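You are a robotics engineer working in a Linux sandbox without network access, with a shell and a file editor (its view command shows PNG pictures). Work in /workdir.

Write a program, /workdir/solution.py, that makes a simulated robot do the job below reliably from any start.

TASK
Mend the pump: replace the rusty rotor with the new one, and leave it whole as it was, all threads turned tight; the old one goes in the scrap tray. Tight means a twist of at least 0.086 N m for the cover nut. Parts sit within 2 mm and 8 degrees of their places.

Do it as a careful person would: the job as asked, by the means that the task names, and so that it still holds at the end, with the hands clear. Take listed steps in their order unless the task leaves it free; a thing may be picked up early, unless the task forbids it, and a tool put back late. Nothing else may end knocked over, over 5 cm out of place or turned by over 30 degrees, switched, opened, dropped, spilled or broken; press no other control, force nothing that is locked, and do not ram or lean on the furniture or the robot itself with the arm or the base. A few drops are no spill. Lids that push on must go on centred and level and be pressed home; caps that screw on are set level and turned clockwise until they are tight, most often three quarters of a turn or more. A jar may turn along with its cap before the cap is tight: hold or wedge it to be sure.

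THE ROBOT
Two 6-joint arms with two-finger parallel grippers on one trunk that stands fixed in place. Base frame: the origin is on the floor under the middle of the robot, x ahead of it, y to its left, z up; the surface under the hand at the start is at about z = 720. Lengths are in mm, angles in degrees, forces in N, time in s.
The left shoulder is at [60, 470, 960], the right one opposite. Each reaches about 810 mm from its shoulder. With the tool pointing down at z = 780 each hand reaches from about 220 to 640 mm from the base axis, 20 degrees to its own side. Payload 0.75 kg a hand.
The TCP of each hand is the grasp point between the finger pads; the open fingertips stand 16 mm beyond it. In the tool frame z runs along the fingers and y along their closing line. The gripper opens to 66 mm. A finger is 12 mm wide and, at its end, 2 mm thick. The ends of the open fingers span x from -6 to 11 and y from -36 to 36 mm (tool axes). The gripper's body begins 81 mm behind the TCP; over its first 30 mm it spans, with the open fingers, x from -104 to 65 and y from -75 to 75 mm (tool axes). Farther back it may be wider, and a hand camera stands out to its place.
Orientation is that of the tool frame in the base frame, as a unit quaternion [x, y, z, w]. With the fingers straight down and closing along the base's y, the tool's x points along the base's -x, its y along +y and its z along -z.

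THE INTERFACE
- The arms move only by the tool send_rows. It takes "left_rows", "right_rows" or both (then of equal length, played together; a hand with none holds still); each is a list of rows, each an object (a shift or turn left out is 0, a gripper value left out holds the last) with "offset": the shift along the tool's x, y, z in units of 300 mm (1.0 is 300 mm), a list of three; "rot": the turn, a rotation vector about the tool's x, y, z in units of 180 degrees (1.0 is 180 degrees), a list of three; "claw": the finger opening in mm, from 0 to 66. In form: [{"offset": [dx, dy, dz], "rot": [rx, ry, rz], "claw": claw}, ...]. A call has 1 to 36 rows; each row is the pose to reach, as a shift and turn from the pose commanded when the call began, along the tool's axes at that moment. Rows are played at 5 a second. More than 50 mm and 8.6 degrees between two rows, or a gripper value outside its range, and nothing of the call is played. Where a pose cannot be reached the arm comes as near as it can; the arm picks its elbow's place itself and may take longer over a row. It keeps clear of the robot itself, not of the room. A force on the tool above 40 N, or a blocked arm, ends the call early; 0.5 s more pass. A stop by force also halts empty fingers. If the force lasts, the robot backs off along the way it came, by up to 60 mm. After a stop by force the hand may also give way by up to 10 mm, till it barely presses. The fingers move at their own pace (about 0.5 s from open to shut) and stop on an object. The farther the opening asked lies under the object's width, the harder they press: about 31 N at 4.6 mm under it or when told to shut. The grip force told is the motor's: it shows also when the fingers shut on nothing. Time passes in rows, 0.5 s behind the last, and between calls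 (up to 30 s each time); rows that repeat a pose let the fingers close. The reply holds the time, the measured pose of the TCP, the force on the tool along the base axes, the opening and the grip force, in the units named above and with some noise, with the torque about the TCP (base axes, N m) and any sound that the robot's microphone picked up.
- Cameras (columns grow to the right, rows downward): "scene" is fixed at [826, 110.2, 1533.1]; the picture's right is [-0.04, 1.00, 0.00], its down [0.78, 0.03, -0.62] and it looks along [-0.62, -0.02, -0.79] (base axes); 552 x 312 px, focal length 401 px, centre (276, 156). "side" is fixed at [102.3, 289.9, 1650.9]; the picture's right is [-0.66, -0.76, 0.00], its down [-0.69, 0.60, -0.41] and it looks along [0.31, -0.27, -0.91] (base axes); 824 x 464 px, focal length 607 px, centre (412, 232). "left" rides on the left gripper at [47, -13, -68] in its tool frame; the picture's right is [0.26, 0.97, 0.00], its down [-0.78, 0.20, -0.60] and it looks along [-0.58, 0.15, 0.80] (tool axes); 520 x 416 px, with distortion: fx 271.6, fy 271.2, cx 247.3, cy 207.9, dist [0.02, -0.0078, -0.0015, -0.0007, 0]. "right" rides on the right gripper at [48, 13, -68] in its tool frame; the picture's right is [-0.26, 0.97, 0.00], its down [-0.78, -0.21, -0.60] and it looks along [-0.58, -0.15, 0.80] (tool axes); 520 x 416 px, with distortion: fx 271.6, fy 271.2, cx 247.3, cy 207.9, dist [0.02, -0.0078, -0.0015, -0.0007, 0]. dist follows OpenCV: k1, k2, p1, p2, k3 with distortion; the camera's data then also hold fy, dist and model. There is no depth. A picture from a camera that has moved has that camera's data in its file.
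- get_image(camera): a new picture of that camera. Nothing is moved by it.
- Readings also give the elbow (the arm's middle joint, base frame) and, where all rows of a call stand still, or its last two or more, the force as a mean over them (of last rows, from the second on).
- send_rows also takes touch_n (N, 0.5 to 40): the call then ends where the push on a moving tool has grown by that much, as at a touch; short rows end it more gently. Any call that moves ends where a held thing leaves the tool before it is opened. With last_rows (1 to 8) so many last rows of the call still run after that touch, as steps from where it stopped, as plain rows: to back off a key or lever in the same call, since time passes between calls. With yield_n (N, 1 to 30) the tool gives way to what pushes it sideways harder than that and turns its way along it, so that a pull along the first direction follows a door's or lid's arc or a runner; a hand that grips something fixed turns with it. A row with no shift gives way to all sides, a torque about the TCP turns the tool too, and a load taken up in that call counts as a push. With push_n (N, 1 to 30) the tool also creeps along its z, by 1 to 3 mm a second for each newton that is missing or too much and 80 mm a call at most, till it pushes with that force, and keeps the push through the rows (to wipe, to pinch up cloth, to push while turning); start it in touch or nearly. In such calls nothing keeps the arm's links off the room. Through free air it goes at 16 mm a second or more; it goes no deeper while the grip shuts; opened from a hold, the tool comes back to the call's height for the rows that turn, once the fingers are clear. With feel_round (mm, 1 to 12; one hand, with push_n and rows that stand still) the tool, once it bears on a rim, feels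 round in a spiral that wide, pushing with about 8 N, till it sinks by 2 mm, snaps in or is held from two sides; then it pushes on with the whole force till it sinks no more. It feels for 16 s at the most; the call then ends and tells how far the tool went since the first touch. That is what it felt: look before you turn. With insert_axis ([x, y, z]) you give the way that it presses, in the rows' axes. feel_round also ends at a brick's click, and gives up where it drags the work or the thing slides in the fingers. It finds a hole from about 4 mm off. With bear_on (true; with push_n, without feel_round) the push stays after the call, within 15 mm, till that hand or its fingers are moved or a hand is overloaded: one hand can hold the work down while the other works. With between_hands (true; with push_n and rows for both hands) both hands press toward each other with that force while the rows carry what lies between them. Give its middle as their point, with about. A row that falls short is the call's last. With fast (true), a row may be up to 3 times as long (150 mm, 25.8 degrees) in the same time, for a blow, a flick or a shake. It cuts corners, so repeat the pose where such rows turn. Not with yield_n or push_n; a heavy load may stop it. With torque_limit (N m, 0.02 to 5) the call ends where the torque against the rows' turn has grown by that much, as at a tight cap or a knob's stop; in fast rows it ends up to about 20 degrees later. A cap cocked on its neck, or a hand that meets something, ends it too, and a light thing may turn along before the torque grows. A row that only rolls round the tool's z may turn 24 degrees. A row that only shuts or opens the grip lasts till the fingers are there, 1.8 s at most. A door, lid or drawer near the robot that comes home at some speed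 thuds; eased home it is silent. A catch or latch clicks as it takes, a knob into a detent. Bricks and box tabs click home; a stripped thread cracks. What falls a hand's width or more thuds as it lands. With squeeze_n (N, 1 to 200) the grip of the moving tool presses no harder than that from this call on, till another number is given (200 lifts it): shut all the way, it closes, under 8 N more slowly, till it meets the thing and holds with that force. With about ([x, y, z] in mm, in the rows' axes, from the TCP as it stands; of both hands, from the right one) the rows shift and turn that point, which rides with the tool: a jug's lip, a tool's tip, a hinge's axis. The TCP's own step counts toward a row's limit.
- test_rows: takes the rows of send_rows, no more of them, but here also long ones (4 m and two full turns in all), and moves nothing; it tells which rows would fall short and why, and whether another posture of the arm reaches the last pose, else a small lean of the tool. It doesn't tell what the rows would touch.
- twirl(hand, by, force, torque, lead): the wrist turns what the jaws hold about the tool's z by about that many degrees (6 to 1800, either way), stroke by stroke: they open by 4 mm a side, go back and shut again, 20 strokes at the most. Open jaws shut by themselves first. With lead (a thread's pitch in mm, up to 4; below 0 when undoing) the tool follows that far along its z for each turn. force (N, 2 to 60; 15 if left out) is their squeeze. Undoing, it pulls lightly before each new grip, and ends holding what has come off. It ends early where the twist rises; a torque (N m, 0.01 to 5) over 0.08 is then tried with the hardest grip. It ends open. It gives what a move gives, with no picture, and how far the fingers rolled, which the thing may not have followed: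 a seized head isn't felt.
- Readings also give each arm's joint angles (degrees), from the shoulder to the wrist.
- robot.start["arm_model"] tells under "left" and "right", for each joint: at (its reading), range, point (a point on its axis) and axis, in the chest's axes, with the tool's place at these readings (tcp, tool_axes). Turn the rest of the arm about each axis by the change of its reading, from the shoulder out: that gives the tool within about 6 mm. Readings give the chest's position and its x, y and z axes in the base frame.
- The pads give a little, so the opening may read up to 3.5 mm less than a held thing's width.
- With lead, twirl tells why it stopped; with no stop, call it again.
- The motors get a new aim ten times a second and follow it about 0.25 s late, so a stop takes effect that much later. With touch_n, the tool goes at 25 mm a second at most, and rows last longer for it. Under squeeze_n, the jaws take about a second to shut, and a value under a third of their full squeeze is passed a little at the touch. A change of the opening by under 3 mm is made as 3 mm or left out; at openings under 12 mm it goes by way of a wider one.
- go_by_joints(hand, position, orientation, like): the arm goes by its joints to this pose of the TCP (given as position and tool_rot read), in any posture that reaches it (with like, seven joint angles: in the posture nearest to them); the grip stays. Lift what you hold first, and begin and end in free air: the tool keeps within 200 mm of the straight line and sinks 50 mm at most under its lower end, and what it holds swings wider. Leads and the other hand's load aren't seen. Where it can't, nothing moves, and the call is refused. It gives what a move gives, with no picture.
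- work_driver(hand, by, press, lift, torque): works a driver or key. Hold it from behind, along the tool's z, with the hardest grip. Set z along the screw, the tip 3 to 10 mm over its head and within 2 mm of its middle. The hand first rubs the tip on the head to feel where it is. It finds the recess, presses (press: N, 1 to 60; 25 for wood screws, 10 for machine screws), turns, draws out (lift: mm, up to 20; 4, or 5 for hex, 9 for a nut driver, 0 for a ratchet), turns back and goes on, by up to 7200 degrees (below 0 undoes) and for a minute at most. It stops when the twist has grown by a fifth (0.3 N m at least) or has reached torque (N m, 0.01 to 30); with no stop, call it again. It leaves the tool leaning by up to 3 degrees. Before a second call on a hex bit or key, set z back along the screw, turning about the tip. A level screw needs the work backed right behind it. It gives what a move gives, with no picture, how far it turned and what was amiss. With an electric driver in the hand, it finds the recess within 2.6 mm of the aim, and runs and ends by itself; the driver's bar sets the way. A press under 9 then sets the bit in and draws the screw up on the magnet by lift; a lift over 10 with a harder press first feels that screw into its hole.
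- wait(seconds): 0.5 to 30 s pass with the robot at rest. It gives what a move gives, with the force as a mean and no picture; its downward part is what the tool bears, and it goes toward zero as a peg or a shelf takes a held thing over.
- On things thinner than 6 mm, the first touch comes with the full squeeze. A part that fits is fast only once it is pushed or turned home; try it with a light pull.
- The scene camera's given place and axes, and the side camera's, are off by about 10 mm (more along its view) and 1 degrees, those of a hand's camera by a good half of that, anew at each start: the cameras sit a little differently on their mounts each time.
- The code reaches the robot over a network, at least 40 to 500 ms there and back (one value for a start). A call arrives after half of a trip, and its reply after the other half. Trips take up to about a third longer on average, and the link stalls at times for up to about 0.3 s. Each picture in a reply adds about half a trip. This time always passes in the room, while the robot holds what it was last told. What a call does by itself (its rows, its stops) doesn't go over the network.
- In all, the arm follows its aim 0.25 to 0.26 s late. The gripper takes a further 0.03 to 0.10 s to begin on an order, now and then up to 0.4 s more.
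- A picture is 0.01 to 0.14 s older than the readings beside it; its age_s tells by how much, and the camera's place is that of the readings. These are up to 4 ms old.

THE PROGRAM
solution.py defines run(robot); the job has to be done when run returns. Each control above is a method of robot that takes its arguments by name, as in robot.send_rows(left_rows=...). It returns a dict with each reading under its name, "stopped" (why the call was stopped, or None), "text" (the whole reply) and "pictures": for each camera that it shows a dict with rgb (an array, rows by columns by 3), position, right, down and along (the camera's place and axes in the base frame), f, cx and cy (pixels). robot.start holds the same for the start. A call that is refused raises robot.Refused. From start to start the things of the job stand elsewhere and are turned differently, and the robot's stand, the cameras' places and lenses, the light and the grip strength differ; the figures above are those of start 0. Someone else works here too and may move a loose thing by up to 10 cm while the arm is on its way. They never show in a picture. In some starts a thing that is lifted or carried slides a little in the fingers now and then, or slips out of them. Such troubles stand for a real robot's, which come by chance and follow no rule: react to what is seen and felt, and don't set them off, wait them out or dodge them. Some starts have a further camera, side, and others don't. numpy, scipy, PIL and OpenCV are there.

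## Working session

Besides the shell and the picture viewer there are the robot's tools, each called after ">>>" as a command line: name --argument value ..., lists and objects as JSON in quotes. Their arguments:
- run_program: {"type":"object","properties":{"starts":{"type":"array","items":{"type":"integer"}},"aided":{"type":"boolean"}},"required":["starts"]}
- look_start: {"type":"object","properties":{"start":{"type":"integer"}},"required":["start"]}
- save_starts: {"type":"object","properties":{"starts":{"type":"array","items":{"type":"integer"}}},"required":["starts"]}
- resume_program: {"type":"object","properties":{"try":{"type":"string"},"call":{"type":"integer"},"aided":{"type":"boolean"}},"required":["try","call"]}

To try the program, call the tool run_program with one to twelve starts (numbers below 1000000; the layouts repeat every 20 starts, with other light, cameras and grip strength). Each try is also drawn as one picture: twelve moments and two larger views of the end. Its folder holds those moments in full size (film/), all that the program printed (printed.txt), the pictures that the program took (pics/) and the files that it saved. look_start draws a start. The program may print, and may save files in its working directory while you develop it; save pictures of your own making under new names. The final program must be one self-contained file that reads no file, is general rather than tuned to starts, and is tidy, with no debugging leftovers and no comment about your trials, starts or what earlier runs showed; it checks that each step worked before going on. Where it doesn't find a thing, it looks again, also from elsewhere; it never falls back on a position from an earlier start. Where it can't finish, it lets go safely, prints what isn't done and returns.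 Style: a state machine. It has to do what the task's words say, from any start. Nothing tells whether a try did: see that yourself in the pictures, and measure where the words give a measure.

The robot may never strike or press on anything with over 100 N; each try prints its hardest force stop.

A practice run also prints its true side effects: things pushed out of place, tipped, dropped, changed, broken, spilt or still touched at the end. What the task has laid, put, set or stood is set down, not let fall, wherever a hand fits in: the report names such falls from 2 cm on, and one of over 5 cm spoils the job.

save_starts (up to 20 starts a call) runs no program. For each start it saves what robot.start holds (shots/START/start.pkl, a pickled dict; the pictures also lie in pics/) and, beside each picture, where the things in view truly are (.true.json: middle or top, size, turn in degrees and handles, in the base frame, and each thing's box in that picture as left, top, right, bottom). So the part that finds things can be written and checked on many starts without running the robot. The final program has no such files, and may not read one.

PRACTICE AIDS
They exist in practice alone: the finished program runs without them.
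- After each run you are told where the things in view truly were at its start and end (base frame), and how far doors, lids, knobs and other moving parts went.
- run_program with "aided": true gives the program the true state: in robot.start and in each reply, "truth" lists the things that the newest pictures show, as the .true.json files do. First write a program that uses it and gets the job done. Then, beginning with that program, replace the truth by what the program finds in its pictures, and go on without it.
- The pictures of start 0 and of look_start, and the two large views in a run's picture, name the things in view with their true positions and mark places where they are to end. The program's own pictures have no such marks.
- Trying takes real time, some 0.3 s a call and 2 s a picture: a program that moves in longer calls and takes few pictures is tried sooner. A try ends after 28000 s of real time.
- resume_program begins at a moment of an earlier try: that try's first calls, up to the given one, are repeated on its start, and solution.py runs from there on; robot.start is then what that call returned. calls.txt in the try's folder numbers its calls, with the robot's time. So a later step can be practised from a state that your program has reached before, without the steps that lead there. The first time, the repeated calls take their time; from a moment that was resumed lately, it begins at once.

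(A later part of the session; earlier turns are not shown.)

```bash
cd /workdir && cat runs/007_start1/log.txt | head -200
```

```text
[0 0s] find_pump [view0 view0 view0 view0] 720 -> <321.0 24.0 720.0 yaw 0 lean 0.0 0.0>
[1 3s]      . go_by_joints left  [301.2, 399.0, 1006.2] F [4.3, -0.5, 1.6] T [0.02, 0.1, -0.06] w 65.90 0.10
[1 3s]  move left <-21.0 376.0 290.0 yaw 0 lean -0.0 -0.0 v> 45 -> None at <-19.8 375.0 286.2 yaw -0 lean 0.9 -0.3 v> press -6.09
[1 3s] park Job left -> None
[2 4s]      . go_by_joints right  [306.8, -32.5, 886.2] F [-3.0, -5.1, 0.3] T [-0.16, 0.06, 0.02] w 65.90 0.00
[2 4s]  move right <-15.0 -55.0 165.0 yaw 0 lean -0.0 -0.0 v> 40 -> None at <-14.2 -56.5 166.2 yaw 0 lean 0.1 0.3 v> press -4.98
[3 5s]      . send_rows right  [307.0, -29.3, 885.3] F [-2.0, -3.7, -0.8] T [0.09, 0.0, 0.03] w 20.00 0.10
[4 5s]      TRUTH rotor [  63. -231.   31.] y112.0 t0; pump cover [ 0.  0. 66.] y-90.0 t0; cover nut [ 0. 48. 68.] y-90.0 t0; cover nut [  0. -48.  68.] y-90.0 t0; rusty rotor [ 0.  0. 61.] y-90.0 t0
[5 7s]      . send_rows right  [306.9, -28.6, 885.2] F [0.0, 0.2, 1.7] T [-0.16, 0.06, 0.03] w 41.90 0.00
[7 8s]      . send_rows right  [306.3, -29.2, 885.0] F [-3.1, -5.9, 0.1] T [0.16, -0.05, -0.02] w 65.90 0.00
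[8 8s]      fit [view4 view6 view8] 404 0.98 
[8 8s]  sight_fingers right -> True
[9 8s]      fit [view9] 202 0.99 [ 3.71  3.    0.64 -1.4   0.02  3.06]
[9 8s]  sight_pump right solids search=60 -> True
[10 12s]      . send_rows right  [307.9, -29.3, 869.0] F [0.4, 0.7, 1.9] T [-0.18, 0.05, 0.02] w 65.90 0.10
[10 12s]  move right <-10.0 -50.0 150.0 yaw 80 lean -0.0 -0.0 v> -> None at <-9.6 -50.8 149.5 yaw 80 lean 0.4 0.2 v> press -2.64
[11 12s]      fit [view11] 248 0.95 [-0.68 -0.02 -0.02 -0.31 -0.19 -0.03]
[11 12s]  sight_pump right solids search=10 -> True
[12 14s]      . send_rows right  [267.4, -69.1, 917.0] F [3.9, 6.3, -0.7] T [0.11, -0.02, 0.01] w 65.90 0.10
[12 14s]  move right <-50.0 -90.0 200.0 yaw 40 lean -0.0 -0.0 v> -> None at <-50.2 -90.9 197.5 yaw 40 lean 0.1 0.1 v> press -19.64
[13 14s]      fit [view13] 197 0.97 [-0.01  0.32  0.6  -0.02  0.   -0.03]
[13 14s]  sight_pump right solids search=10 -> True
[14 16s]      . send_rows right  [303.3, -28.2, 855.1] F [-2.2, -5.1, 1.1] T [-0.11, 0.06, 0.05] w 65.90 0.10
[14 16s]  move right <-15.0 -50.0 135.0 yaw 0 lean -0.0 -0.0 v> -> None at <-15.1 -49.8 135.9 yaw 0 lean 0.0 0.1 v> press -5.26
[15 16s]      fit [view15] 160 0.98 [-0.12  0.32 -0.14  0.13  0.05 -0.06]
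[15 16s]  sight_pump right solids search=10 -> True
[15 16s] calibrate Job right -> None
[16 19s]      . send_rows right  [296.5, -402.3, 1003.9] F [3.7, 1.4, -0.6] T [0.04, -0.18, -0.04] w 65.90 0.00
[16 19s]  move right <-21.0 -424.0 290.0 yaw 0 lean -0.0 -0.0 v> 45 -> None at <-19.3 -423.2 286.4 yaw 0 lean 0.8 0.1 v> press -5.64
[16 19s] park Job right -> None
[17 22s]      . send_rows left  [307.5, 79.0, 884.3] F [-3.3, 5.3, -0.5] T [-0.08, -0.09, -0.05] w 65.90 0.00
[17 22s]  move left <-15.0 55.0 165.0 yaw 0 lean -0.0 -0.0 v> 40 -> None at <-13.5 55.0 164.3 yaw -0 lean 0.1 0.2 v> press -6.54
[18 23s]      . send_rows left  [306.8, 78.0, 884.3] F [-2.3, 4.7, -0.4] T [-0.04, 0.04, 0.02] w 20.50 0.10
[20 25s]      . send_rows left  [306.5, 77.5, 884.5] F [-2.1, 4.9, 1.2] T [-0.08, 0.01, -0.01] w 41.60 0.10
[22 26s]      . send_rows left  [306.2, 76.9, 884.6] F [-1.7, 3.5, 0.8] T [-0.03, 0.01, 0.05] w 65.60 0.00
[23 26s]      fit [view19 view21 view23] 408 0.99 
[23 26s]  sight_fingers left -> True
[24 26s]      fit [view24] 177 0.92 [ 6.37  8.88 -0.41  3.47 -1.92 -1.49]
[24 26s]  sight_pump left solids search=60 -> True
[25 30s]      . send_rows left  [304.7, 66.6, 869.6] F [-3.1, 5.7, 0.2] T [0.09, 0.05, -0.01] w 65.60 0.00
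[25 30s]  move left <-10.0 50.0 150.0 yaw -80 lean -0.0 -0.0 v> -> None at <-11.3 51.2 147.6 yaw -80 lean 0.3 -0.4 v> press -6.56
[26 30s]      fit [view26] 250 0.96 [-0.17  0.02  0.4   0.18 -0.07  0.09]
[26 30s]  sight_pump left solids search=10 -> True
[27 32s]      . send_rows left  [266.9, 106.5, 918.6] F [2.3, -5.3, -2.4] T [-0.07, -0.09, -0.05] w 65.60 0.00
[27 32s]  move left <-50.0 90.0 200.0 yaw -40 lean -0.0 -0.0 v> -> None at <-48.4 91.2 197.0 yaw -40 lean 0.2 -0.4 v> press -16.98
[28 32s]      fit [view28] 217 0.95 [0.02 0.37 0.13 0.09 0.08 0.02]
[28 32s]  sight_pump left solids search=10 -> True
[29 34s]      . send_rows left  [301.6, 65.1, 858.1] F [-3.6, 5.5, 0.0] T [0.11, 0.05, -0.05] w 65.60 0.10
[29 34s]  move left <-15.0 50.0 135.0 yaw 0 lean -0.0 -0.0 v> -> None at <-14.9 49.7 136.6 yaw -0 lean 0.0 -0.1 v> press -4.27
[30 34s]      fit [view30] 161 0.89 [ 0.08 -0.26 -0.34 -0.06  0.01 -0.01]
[30 34s]  sight_pump left solids search=10 -> True
[30 34s] calibrate Job left -> None
[30 34s] [ 0.93  0.11  0.04 -3.79  1.83  0.98  4.97  0.27 -0.31 -3.68  5.01  4.    0.17  0.11 -0.29] [0.4  0.33 0.76 0.16 0.72 0.39 3.03 2.77 3.53 0.13 0.21 0.14 0.11 0.11 0.09]
[30 34s] [ 0.79  0.41 -0.06 -1.01  0.79 -1.82  7.27  3.74  3.94 -4.   -1.5  -5.99 -0.46  0.89 -0.17]
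[30 34s] === STATE calibrated
[31 36s]     . send_rows left  [317.1, 63.0, 825.2] F [-3.3, 4.5, 0.6] T [0.1, 0.05, 0.06] w 25.70 0.00
[31 36s] move left <0.0 48.0 102.8 yaw 0 lean -0.0 -0.0 v> opening=26 -> None at <-0.0 47.2 103.4 yaw 0 lean 0.2 -0.3 v> press -5.23
[32 36s]     fit [view32] 85 0.84 [-0.03  0.01 -0.1  -0.03 -0.09 -0.06]
[32 36s] sight_pump left solids -> True
[33 37s]      . send_rows left  [318.7, 62.6, 818.5] F [-0.5, 0.6, 2.3] T [0.09, 0.08, 0.03] w 25.70 0.00
[33 37s]  correct left <0.0 48.0 94.8 yaw 0 lean -0.0 -0.0 v> -> True at <1.4 46.7 96.6 yaw 0 lean 0.0 -0.2 v> press -1.67
[34 38s]      . send_rows left  [318.1, 63.6, 816.4] F [1.9, -0.8, 1.8] T [0.09, 0.08, 0.02] w 25.70 0.10
[34 38s]  correct left <0.0 48.0 94.8 yaw 0 lean -0.0 -0.0 v> -> True at <0.8 47.7 94.5 yaw 0 lean 0.0 -0.2 v> press -2.31
[35 39s]      . send_rows left  [317.6, 63.9, 816.1] F [1.8, -1.3, -1.4] T [-0.11, -0.09, 0.01] w 25.70 0.10
[35 39s]  correct left <0.0 48.0 94.8 yaw 0 lean -0.0 -0.0 v> -> True at <0.3 48.0 94.2 yaw -0 lean 0.2 -0.2 v> press -14.44
[35 39s] settle left <0.0 48.0 94.8 yaw 0 lean -0.0 -0.0 v> -> True at <0.3 48.0 94.2 yaw -0 lean 0.2 -0.2 v> press -14.44
[36 39s]     fit [view36] 85 0.96 [ 0.03  0.07 -0.17 -0.01 -0.1  -0.06]
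[36 39s] sight_pump left solids -> True
[37 40s]      . send_rows left  [317.4, 63.9, 813.2] F [-0.6, 1.4, 2.0] T [-0.06, -0.06, 0.03] w 25.70 0.00
[37 40s]  correct left <0.0 48.0 91.0 yaw 0 lean -0.0 -0.0 v> -> True at <0.0 48.1 91.1 yaw -0 lean 0.1 -0.2 v> press -2.05
[38 41s]      . send_rows left  [316.8, 64.7, 810.4] F [-0.1, 1.4, 2.0] T [0.04, 0.04, 0.01] w 25.70 0.00
[38 41s]  correct left <0.0 48.0 88.1 yaw 0 lean -0.0 -0.0 v> -> True at <-0.6 48.9 88.3 yaw -0 lean 0.3 -0.5 v> press -2.39
[39 42s]      . send_rows left  [316.6, 65.3, 808.3] F [-1.9, 3.1, 1.0] T [0.07, 0.06, -0.04] w 25.70 0.20
[39 42s]  correct left <0.0 48.0 87.1 yaw 0 lean -0.0 -0.0 v> -> True at <-0.8 49.5 86.3 yaw -0 lean 0.4 -0.7 v> press -3.18
[40 43s]      . send_rows left  [316.2, 64.9, 805.0] F [-2.8, 4.4, 2.0] T [0.11, 0.03, -0.03] w 25.70 0.00
[40 43s]  correct left <0.0 48.0 85.1 yaw 0 lean -0.0 -0.0 v> -> True at <-1.3 49.1 83.0 yaw -0 lean 0.6 -0.7 v> press -5.12
[41 44s]      . send_rows left  [318.5, 62.8, 805.0] F [-1.7, 0.0, 1.5] T [0.04, 0.1, 0.04] w 25.70 0.00
[41 44s]  correct left <0.0 48.0 82.1 yaw 0 lean -0.0 -0.0 v> -> True at <0.9 46.8 82.9 yaw 0 lean 0.0 -0.1 v> press -3.52
[42 45s]      . send_rows left  [318.5, 62.9, 803.7] F [1.2, -1.4, 1.5] T [0.09, 0.07, 0.01] w 25.70 0.00
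[42 45s]  correct left <0.0 48.0 82.1 yaw 0 lean -0.0 -0.0 v> -> True at <0.9 47.0 81.5 yaw 0 lean -0.0 0.1 v> press -3.40
[43 46s]      . send_rows left  [317.4, 64.0, 802.7] F [1.5, -0.7, 0.5] T [0.0, 0.05, 0.04] w 25.70 0.00
[43 46s]  correct left <0.0 48.0 81.2 yaw 0 lean -0.0 -0.0 v> -> True at <-0.2 48.1 80.6 yaw 0 lean 0.1 -0.1 v> press -5.79
[43 46s] lower left <0.0 48.0 80.8 yaw 0 lean -0.0 -0.0 v> -> -0.23 at <-0.2 48.1 80.6 yaw 0 lean 0.1 -0.1 v> press -5.79
[44 46s]     fit [view44] 65 0.88 [ 0.28  0.14 -0.01  0.01 -0.06 -0.01]
[44 46s] sight_pump left solids -> True
[45 48s]     . send_rows left  [316.9, 64.2, 802.6] F [-0.7, 1.3, -0.5] T [-0.01, -0.05, -0.01] w 25.70 0.10
[45 48s] relax left -> None at <-0.4 48.4 80.4 yaw 0 lean 0.2 -0.2 v> press -13.11
[46 49s]    . send_rows left {'squeeze_n': 15} [318.1, 63.9, 802.8] F [1.1, -1.9, 0.5] T [0.08, 0.0, -0.02] w 14.30 13.20
[47 49s]     fit [view47] 58 0.92 [-0.07 -0.   -0.11 -0.01 -0.02  0.03]
[47 49s] sight_pump left solids -> True
[47 49s] === STATE gripped
[48 81s]     . twirl left {'by': -360, 'force': 25, 'lead': -1.25} [305.0, 63.1, 802.8] F [0.5, -1.6, 1.7] T [0.12, 0.08, -0.04] w 0.00 18.60
[48 81s]     SAYS fingers rolled: -100.0 | strokes: 2 | stopped: the grip shut on nothing
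[48 81s] twirl left by=-360 force=25 lead=-1.25 ->  at <-12.4 47.4 80.4 yaw 9 lean 1.0 0.3 v> press -12.67
[49 81s]     TRUTH rotor [  63. -231.   31.] y112.0 t0; pump cover [ 0.  0. 66.] y-90.0 t0; cover nut [ 0. 48. 68.] y-6.0 t0; cover nut [  0. -48.  68.] y-90.0 t0; rusty rotor [ 0.  0. 61.] y-90.0 t0
[49 81s]     fit [view49] 68 1.00 [-0.42  0.1  -0.    0.01  0.08  0.09]
[49 81s] sight_pump left solids -> True
[50 83s]     . twirl left {'by': -1800, 'force': 25, 'lead': -1.25} [304.9, 63.3, 802.5] F [1.4, -0.3, 1.0] T [0.1, 0.05, 0.0] w 0.00 18.70
[50 83s]     SAYS fingers rolled: 0.0 | strokes: 0 | stopped: the jaws are shut, and hold nothing
[50 83s] twirl left by=-1800 force=25 lead=-1.25 ->  at <-12.9 47.7 80.1 yaw 9 lean 1.1 0.2 v> press -12.65
[51 83s]     fit [view51] 68 0.99 [-0.08 -0.06  0.06 -0.02  0.02  0.04]
[51 83s] sight_pump left solids -> True
[51 83s] === STATE end
[51 83s] END real 115.99 cpu 3.57
```

```bash
cd /workdir && cat src/a_geom.py src/b_vision.py
```

```text
"""Replace the rusty rotor of the oil pump with the new one.

Lengths are in mm and angles in degrees. Unless said otherwise, places are given in the bench
frame: its origin is on the table under the pump's shaft, y runs through the two studs, z is up.
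A pose is a 4 x 4 matrix.
"""
import cv2
import numpy as np
from scipy.spatial.transform import Rotation

# ---------------------------------------------------------------- geometry

UP = np.array([0.0, 0.0, 1.0])
DOWN = np.diag([-1.0, 1.0, -1.0])


class Trouble(Exception):
    """A step didn't work."""


def unit(v):
    return v / np.maximum(np.linalg.norm(v, axis=-1, keepdims=True), 1e-9)


def norm(v):
    return float(np.linalg.norm(v))


def turn(vector):
    """The rotation matrix of a rotation vector."""
    return cv2.Rodrigues(np.radians(np.array(vector, float)))[0]


def turn_vector(matrix):
    return Rotation.from_matrix(matrix).as_rotvec(degrees=True)


def turn_y(angle):
    return turn([0, angle, 0])


def turn_z(angle):
    return turn([0, 0, angle])


def turn_onto(a, b):
    """The shortest rotation that takes direction a to direction b."""
    axis = np.cross(a, b)
    return turn(unit(axis) * np.degrees(np.arctan2(norm(axis), a @ b)))


def wrap(angle, period=360.0):
    return (angle + period / 2) % period - period / 2


def pose(place=(0, 0, 0), rotation=np.eye(3)):
    result = np.eye(4)
    result[:3, :3], result[:3, 3] = rotation, place
    return result


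def inverse(a):
    return pose(-a[:3, :3].T @ a[:3, 3], a[:3, :3].T)


def apply(a, points):
    return np.asarray(points, float) @ a[:3, :3].T + a[:3, 3]


def nudged(a, change):
    """The pose shifted by change[:3] and turned about its own origin by change[3:]."""
    return pose(a[:3, 3] + change[:3], turn(change[3:6]) @ a[:3, :3])


def difference(a, b):
    """The change that nudges b into a."""
    return np.r_[a[:3, 3] - b[:3, 3], turn_vector(a[:3, :3] @ b[:3, :3].T)]


def raised(a, height):
    return pose([0, 0, height]) @ a


def heading(v):
    return float(np.degrees(np.arctan2(v[1], v[0])))


def yaw_of(a):
    return heading(a[:3, 0])


def tilt_of(a):
    return float(np.degrees(np.arccos(np.clip(a[2, 2], -1, 1))))


def circle(radius, centre=(0, 0), corners=32):
    angles = np.arange(corners) * 2 * np.pi / corners
    return np.c_[np.cos(angles), np.sin(angles)] * radius + centre


def rectangle(half_x, half_y, centre=(0, 0)):
    return np.array([(-1, -1), (1, -1), (1, 1), (-1, 1)]) * [float(half_x), half_y] + centre


def hull(points):
    return points[cv2.convexHull(points.astype(np.float32), returnPoints=False)[:, 0]]


def grid(xs, ys, zs):
    return np.stack(np.meshgrid(xs, ys, zs, indexing="ij"), -1).reshape(-1, 3).astype(float)


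# ---------------------------------------------------------------- pictures and edge fitting

class View:
    """A picture with its lens, its camera's pose and the colour maps that edges are sought in."""

    def __init__(self, picture):
        self.focal = np.array([picture["f"], picture.get("fy", picture["f"])])
        self.centre = np.array([picture["cx"], picture["cy"]])
        self.dist = np.array(picture.get("dist", np.zeros(5)), float)
        u, _, v = np.linalg.svd(np.array([picture["right"], picture["down"], picture["along"]]).T)
        self.camera = pose(picture["position"], u @ v)
        image = cv2.GaussianBlur(picture["rgb"].astype(np.float32), (0, 0), 0.7)
        self.size = np.array(image.shape[1::-1])
        high, low = image.max(2), image.min(2)
        grey = (high - low < 0.2 * high) & (low > 80) & (high < 245)
        if grey.sum() > 500:
            image *= 170 / np.median(image[grey], 0)
        red, green, blue = cv2.split(image)
        light = (red + green + blue) / 3
        self.maps = {"light": light, "dark": -light, "any": light, "value": image.max(2),
                     "blue": np.maximum(blue - red, 0), "red": np.maximum(red - green, 0),
                     "brass": np.maximum(green - blue, 0), "free": np.ones_like(light)}

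    def project(self, points, camera=None):
        camera = self.camera if camera is None else camera
        local = (points - camera[:3, 3]) @ camera[:3, :3]
        depth = np.maximum(local[..., 2], 1)
        x, y = local[..., 0] / depth, local[..., 1] / depth
        r = np.minimum(x * x + y * y, 2.5)
        k1, k2, p1, p2, k3 = self.dist
        gain = 1 + r * (k1 + r * (k2 + r * k3)) + 2 * np.clip(p1 * y + p2 * x, -0.01, 0.01)
        return np.stack([x * gain + p2 * r, y * gain + p1 * r], -1) * self.focal + self.centre

    def sample(self, image, pixels):
        """Values of a map, given by name or as an array, at pixels; 0 outside the picture."""
        image = self.maps[image] if isinstance(image, str) else image
        flat = np.clip(pixels, -9, 9000).reshape(-1, 2).astype(np.float32)
        block = np.pad(flat, ((0, 1024 - len(flat) % 1024), (0, 0))).reshape(-1, 1024, 2)
        values = cv2.remap(image, block, None, cv2.INTER_LINEAR)
        return values.ravel()[:len(flat)].reshape(pixels.shape[:-1])

    def shows(self, pixels):
        within = np.all((pixels > 3) & (pixels < self.size - 4), axis=-1)
        return within & (self.sample("free", pixels) > 0.99)

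    def share(self, colour, least, full):
        """A map from 0 to 1 of how clearly each pixel has a colour."""
        ratio = self.maps[colour] / (self.maps["light"] + 10)
        return np.clip((ratio - least) / (full - least), 0, 1)

    def blank(self, corners, margin=4, camera=None):
        """Leave the convex thing with these corners out of all searches."""
        outline = cv2.convexHull(np.clip(self.project(corners, camera), -9000, 9000).astype(np.int32))
        cv2.fillConvexPoly(self.maps["free"], outline, 0)
        cv2.polylines(self.maps["free"], [outline], True, 0, 2 * margin + 1)

    def find_edges(self, camera, colour, points, outward, along, reach):
        """Seek the edge across the outline at each point: whether found, where, and its normal."""
        pixels = self.project(points, camera)
        tangent = unit(self.project(points + 0.1 * along, camera) - pixels)
        normal = np.c_[tangent[:, 1], -tangent[:, 0]]
        away = self.project(points + 0.1 * outward, camera) - pixels
        normal *= np.where((away * normal).sum(1) < 0, -1, 1)[:, None]
        steps = np.arange(-reach - 1, reach + 1.01, 0.5)
        line = pixels[:, None] + steps[None, :, None] * normal[:, None]
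        profile = sum(self.sample(colour, line + k * tangent[:, None]) for k in (-1, 0, 1)) / 3
        drop = (profile[:, :-4] - profile[:, 4:]) * self.shows(line[:, 2:-2])
        drop, steps = np.abs(drop) if colour == "any" else drop, steps[2:-2]
        best = np.argmax(drop * np.exp(-0.5 * (steps / reach) ** 2), 1)
        inner = np.clip(best, 1, len(steps) - 2)
        before, peak, after = (drop[np.arange(len(points)), inner + k] for k in (-1, 0, 1))
        fraction = 0.5 * (before - after) / np.minimum(before - 2 * peak + after, -1e-6)
        offset = steps[inner] + 0.5 * np.clip(fraction, -1, 1)
        found = (best == inner) & (peak > (6 if colour == "any" else 9)) & (before > 0) & (after > 0)
        return found, pixels + offset[:, None] * normal, normal


class Solid:
    """A prism, or a tapered one, between two counter-clockwise polygons.

    colour names the map in which its edges show; without one it only hides other solids.
    With lid, the rim of its top is used instead of its silhouette.
    """

    def __init__(self, polygon, low, high, colour=None, lid=False, step=2.0, upper=None):
        self.colour, self.lid = colour, lid
        count = len(polygon)
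        foot = np.c_[polygon, np.full(count, float(low))]
        top = np.c_[polygon if upper is None else upper, np.full(count, float(high))]
        self.corners = np.r_[foot, top]
        self.normals = np.r_[unit(np.cross(np.roll(foot, -1, 0) - foot, top - foot)), [-UP, UP]]
        self.offsets = (self.normals * np.r_[foot, foot[:1], top[:1]]).sum(1)
        points, along, faces = [], [], []
        for ring, cap in ((foot, count), (top, count + 1)):
            sides = np.roll(ring, -1, 0) - ring
            run = np.r_[0, np.cumsum(np.linalg.norm(sides, axis=1))]
            marks = np.arange(step / 2, run[-1], step)
            side = np.searchsorted(run, marks) - 1
            points.append(ring[side] + unit(sides[side]) * (marks - run[side])[:, None])
            along.append(unit(sides[side]))
            faces.append(np.c_[side, np.full(len(side), cap)])
        for share in np.arange(step / 2, high - low, step) / (high - low):
            points.append(foot + share * (top - foot))
            along.append(unit(top - foot))
            faces.append(np.c_[np.arange(count), np.roll(np.arange(count), 1)])
        self.points, self.along, self.faces = map(np.concatenate, (points, along, faces))

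    def outline(self, eye):
        front = self.normals @ eye > self.offsets
        if self.lid:
            chosen = (self.faces[:, 1] == len(front) - 1) & front[-1]
            outward = self.normals[self.faces[chosen, 0]]
        else:
            chosen = front[self.faces[:, 0]] != front[self.faces[:, 1]]
            outward = unit(self.normals[self.faces[chosen]].sum(1))
        return self.points[chosen], outward, self.along[chosen]

    def hides(self, points, eye, margin=1.0):
        gap = points @ self.normals.T - self.offsets
        gap[:, :-2] -= np.minimum(margin, gap.max(1) - 0.2)[:, None]
        rate = (eye - points) @ self.normals.T
        crossing = -gap / np.where(np.abs(rate) < 1e-9, 1e-9, rate)
        enter = np.where(rate < 0, crossing, 0).max(1)
        return enter < np.where(rate >= 0, crossing, 1).min(1) - 1e-6


def visible_edges(view, solids, camera):
    """Yield colour, points, outward and along directions of each outline that the view shows."""
    eye = camera[:3, 3]
    for solid in solids:
        if solid.colour:
            points, outward, along = solid.outline(eye)
            seen = view.shows(view.project(points, camera))
            for other in solids:
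                if other is not solid:
                    seen &= ~other.hides(points, eye)
            if seen.any():
                yield solid.colour, points[seen], outward[seen], along[seen]


class Fit:
    """Fits parameters so that the outlines of solids lie on the edges in pictures.

    Each shot is a view, solids, and a function that gives the camera's pose in the solids' frame
    from the parameters. The result is values with their covariance; hits counts the outline points
    that lie on an edge, and score is their share of the visible ones.
    """

    def __init__(self, shots, prior, covariance, reaches, guess=None):
        self.values = np.array(prior if guess is None else guess, float)
        self.covariance, self.hits, self.score = covariance, 0, 0.0
        belief = np.linalg.inv(covariance)
        for reach in reaches:
            self.matches, expected = self._match(shots, reach)
            if not self.matches:
                return
            scale = max(reach / 5, 0.4)
            for _ in range(3):
                errors = self._errors(self.values)
                slopes = np.array([(self._errors(self.values + step) - errors) * 1e3
                                   for step in np.eye(len(prior)) * 1e-3]).T
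                weighted = slopes.T / (9 * (scale ** 2 + errors ** 2))
                self.covariance = np.linalg.inv(weighted @ slopes + belief)
                self.values -= self.covariance @ (weighted @ errors + belief @ (self.values - prior))
        self.hits = int((np.abs(self._errors(self.values)) < 1.0).sum())
        self.score = self.hits / expected

    def _match(self, shots, reach):
        matches, expected = [], 0
        for view, solids, camera_of in shots:
            camera, pieces = camera_of(self.values), []
            for colour, points, outward, along in visible_edges(view, solids, camera):
                found, pixels, normal = view.find_edges(camera, colour, points, outward, along, reach)
                expected += len(points)
                if found.any():
                    pieces.append((points[found], pixels[found], normal[found]))
            if pieces:
                matches.append((view, camera_of, *map(np.concatenate, zip(*pieces))))
        return matches, expected

    def _errors(self, values):
        return np.concatenate([((view.project(points, camera_of(values)) - pixels) * normal).sum(1)
                               for view, camera_of, points, pixels, normal in self.matches])


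def spread(*deviations):
    return np.diag(np.square(np.hstack(deviations).astype(float)))


# ---------------------------------------------------------------- shapes of the things

STUD_Y = 48.0
BODY_TOP = 54.0
COVER_TOP = 62.0
ROTOR_FOOT = 30.0
FINGER_END = 15.6

LOZENGE = hull(np.r_[circle(36.9, corners=72), circle(10.9, (0, STUD_Y)), circle(10.9, (0, -STUD_Y))])
PLATE = Solid(rectangle(41.75, 71.7), 0, 9.4, "blue", step=3)
PORTS = Solid(rectangle(58, 24), 34, 50)
BODY = Solid(LOZENGE, 30, BODY_TOP)
OPEN_PUMP = [PLATE, PORTS, Solid(LOZENGE, 30, BODY_TOP, "any", lid=True)]
SHUT_PUMP = [PLATE, PORTS, BODY, Solid(LOZENGE, BODY_TOP, COVER_TOP, "light", lid=True),
             Solid(circle(13), COVER_TOP, 78), Solid(circle(7), 78, 92),
             *(Solid(circle(8.5, (0, y)), COVER_TOP, 73) for y in (-STUD_Y, STUD_Y))]
RUSTY_END = Solid(circle(6.7), 78, 91.4, "red", step=1.5)


def fingers(opening, length=22.0, colour=None):
    """The tapered ends of the two fingers, in the tool frame."""
    def section(side, back):
        x0, x1 = -2.1 - 0.348 * back, 7.81 + 0.198 * back
        y0, y1 = opening / 2 - 0.05 + 0.092 * back, opening / 2 + 1.67 + 0.432 * back
        return rectangle((x1 - x0) / 2, (y1 - y0) / 2, ((x0 + x1) / 2, side * (y0 + y1) / 2))

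    solids = [Solid(section(side, length), FINGER_END - length, FINGER_END, colour, step=0.8,
                    upper=section(side, 0)) for side in (-1, 1)]
    for solid in solids:
        real = solid.points[:, 2] > FINGER_END - length + 0.1
        solid.points, solid.along, solid.faces = solid.points[real], solid.along[real], solid.faces[real]
    return solids


def pump_likeness(view, places):
    """How much of the pump's blue plate and light top the view shows at each pose."""
    floor = grid(np.arange(-57, 58, 7.6), np.arange(-87, 88, 7.9), [9])
    blue = view.share("blue", 0.15, 0.45)
    eye = apply(inverse(places[len(places) // 2]), view.camera[:3, 3])
    plate = (np.abs(floor[:, 0]) < 42) & (np.abs(floor[:, 1]) < 72) & ~BODY.hides(floor, eye)
    points = floor @ places[:, :3, :3].transpose(0, 2, 1) + places[:, None, :3, 3]
    return view.sample(blue, view.project(points)) @ np.where(plate, 1.0, -1.0) / max(plate.sum(), 1)


def shifted_poses(places, rotation=np.eye(3)):
    result = np.tile(pose(rotation=rotation), (len(places), 1, 1))
    result[:, :3, 3] = places
    return result


def find_pump(views, table_height):
    """The pump's rough pose in the frame of the views' cameras, or None."""
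    places = grid(np.arange(180, 680, 3), np.arange(-450, 450, 3), [table_height])
    rust = 0
    for view in views:
        brown = view.share("red", 0.25, 0.5) * view.share("brass", 0.05, 0.15)
        spot = cv2.GaussianBlur(brown, (0, 0), 2) - cv2.GaussianBlur(brown, (0, 0), 8)
        rust = np.maximum(rust, view.sample(spot, view.project(places + 87 * UP)))
    best, best_score = None, 0.4
    for _ in range(8):
        centre = places[rust.argmax()]
        rust[np.linalg.norm(places - centre, axis=1) < 25] = 0
        near = centre + grid(np.arange(-24, 25, 6), np.arange(-24, 25, 6), [0])
        for yaw in range(-90, 90, 10):
            tried = shifted_poses(near, turn_z(yaw))
            scores = sum(np.maximum(pump_likeness(view, tried), 0) for view in views)
            if scores.max() > best_score:
                best, best_score = tried[scores.argmax()], scores.max()
    return best
```

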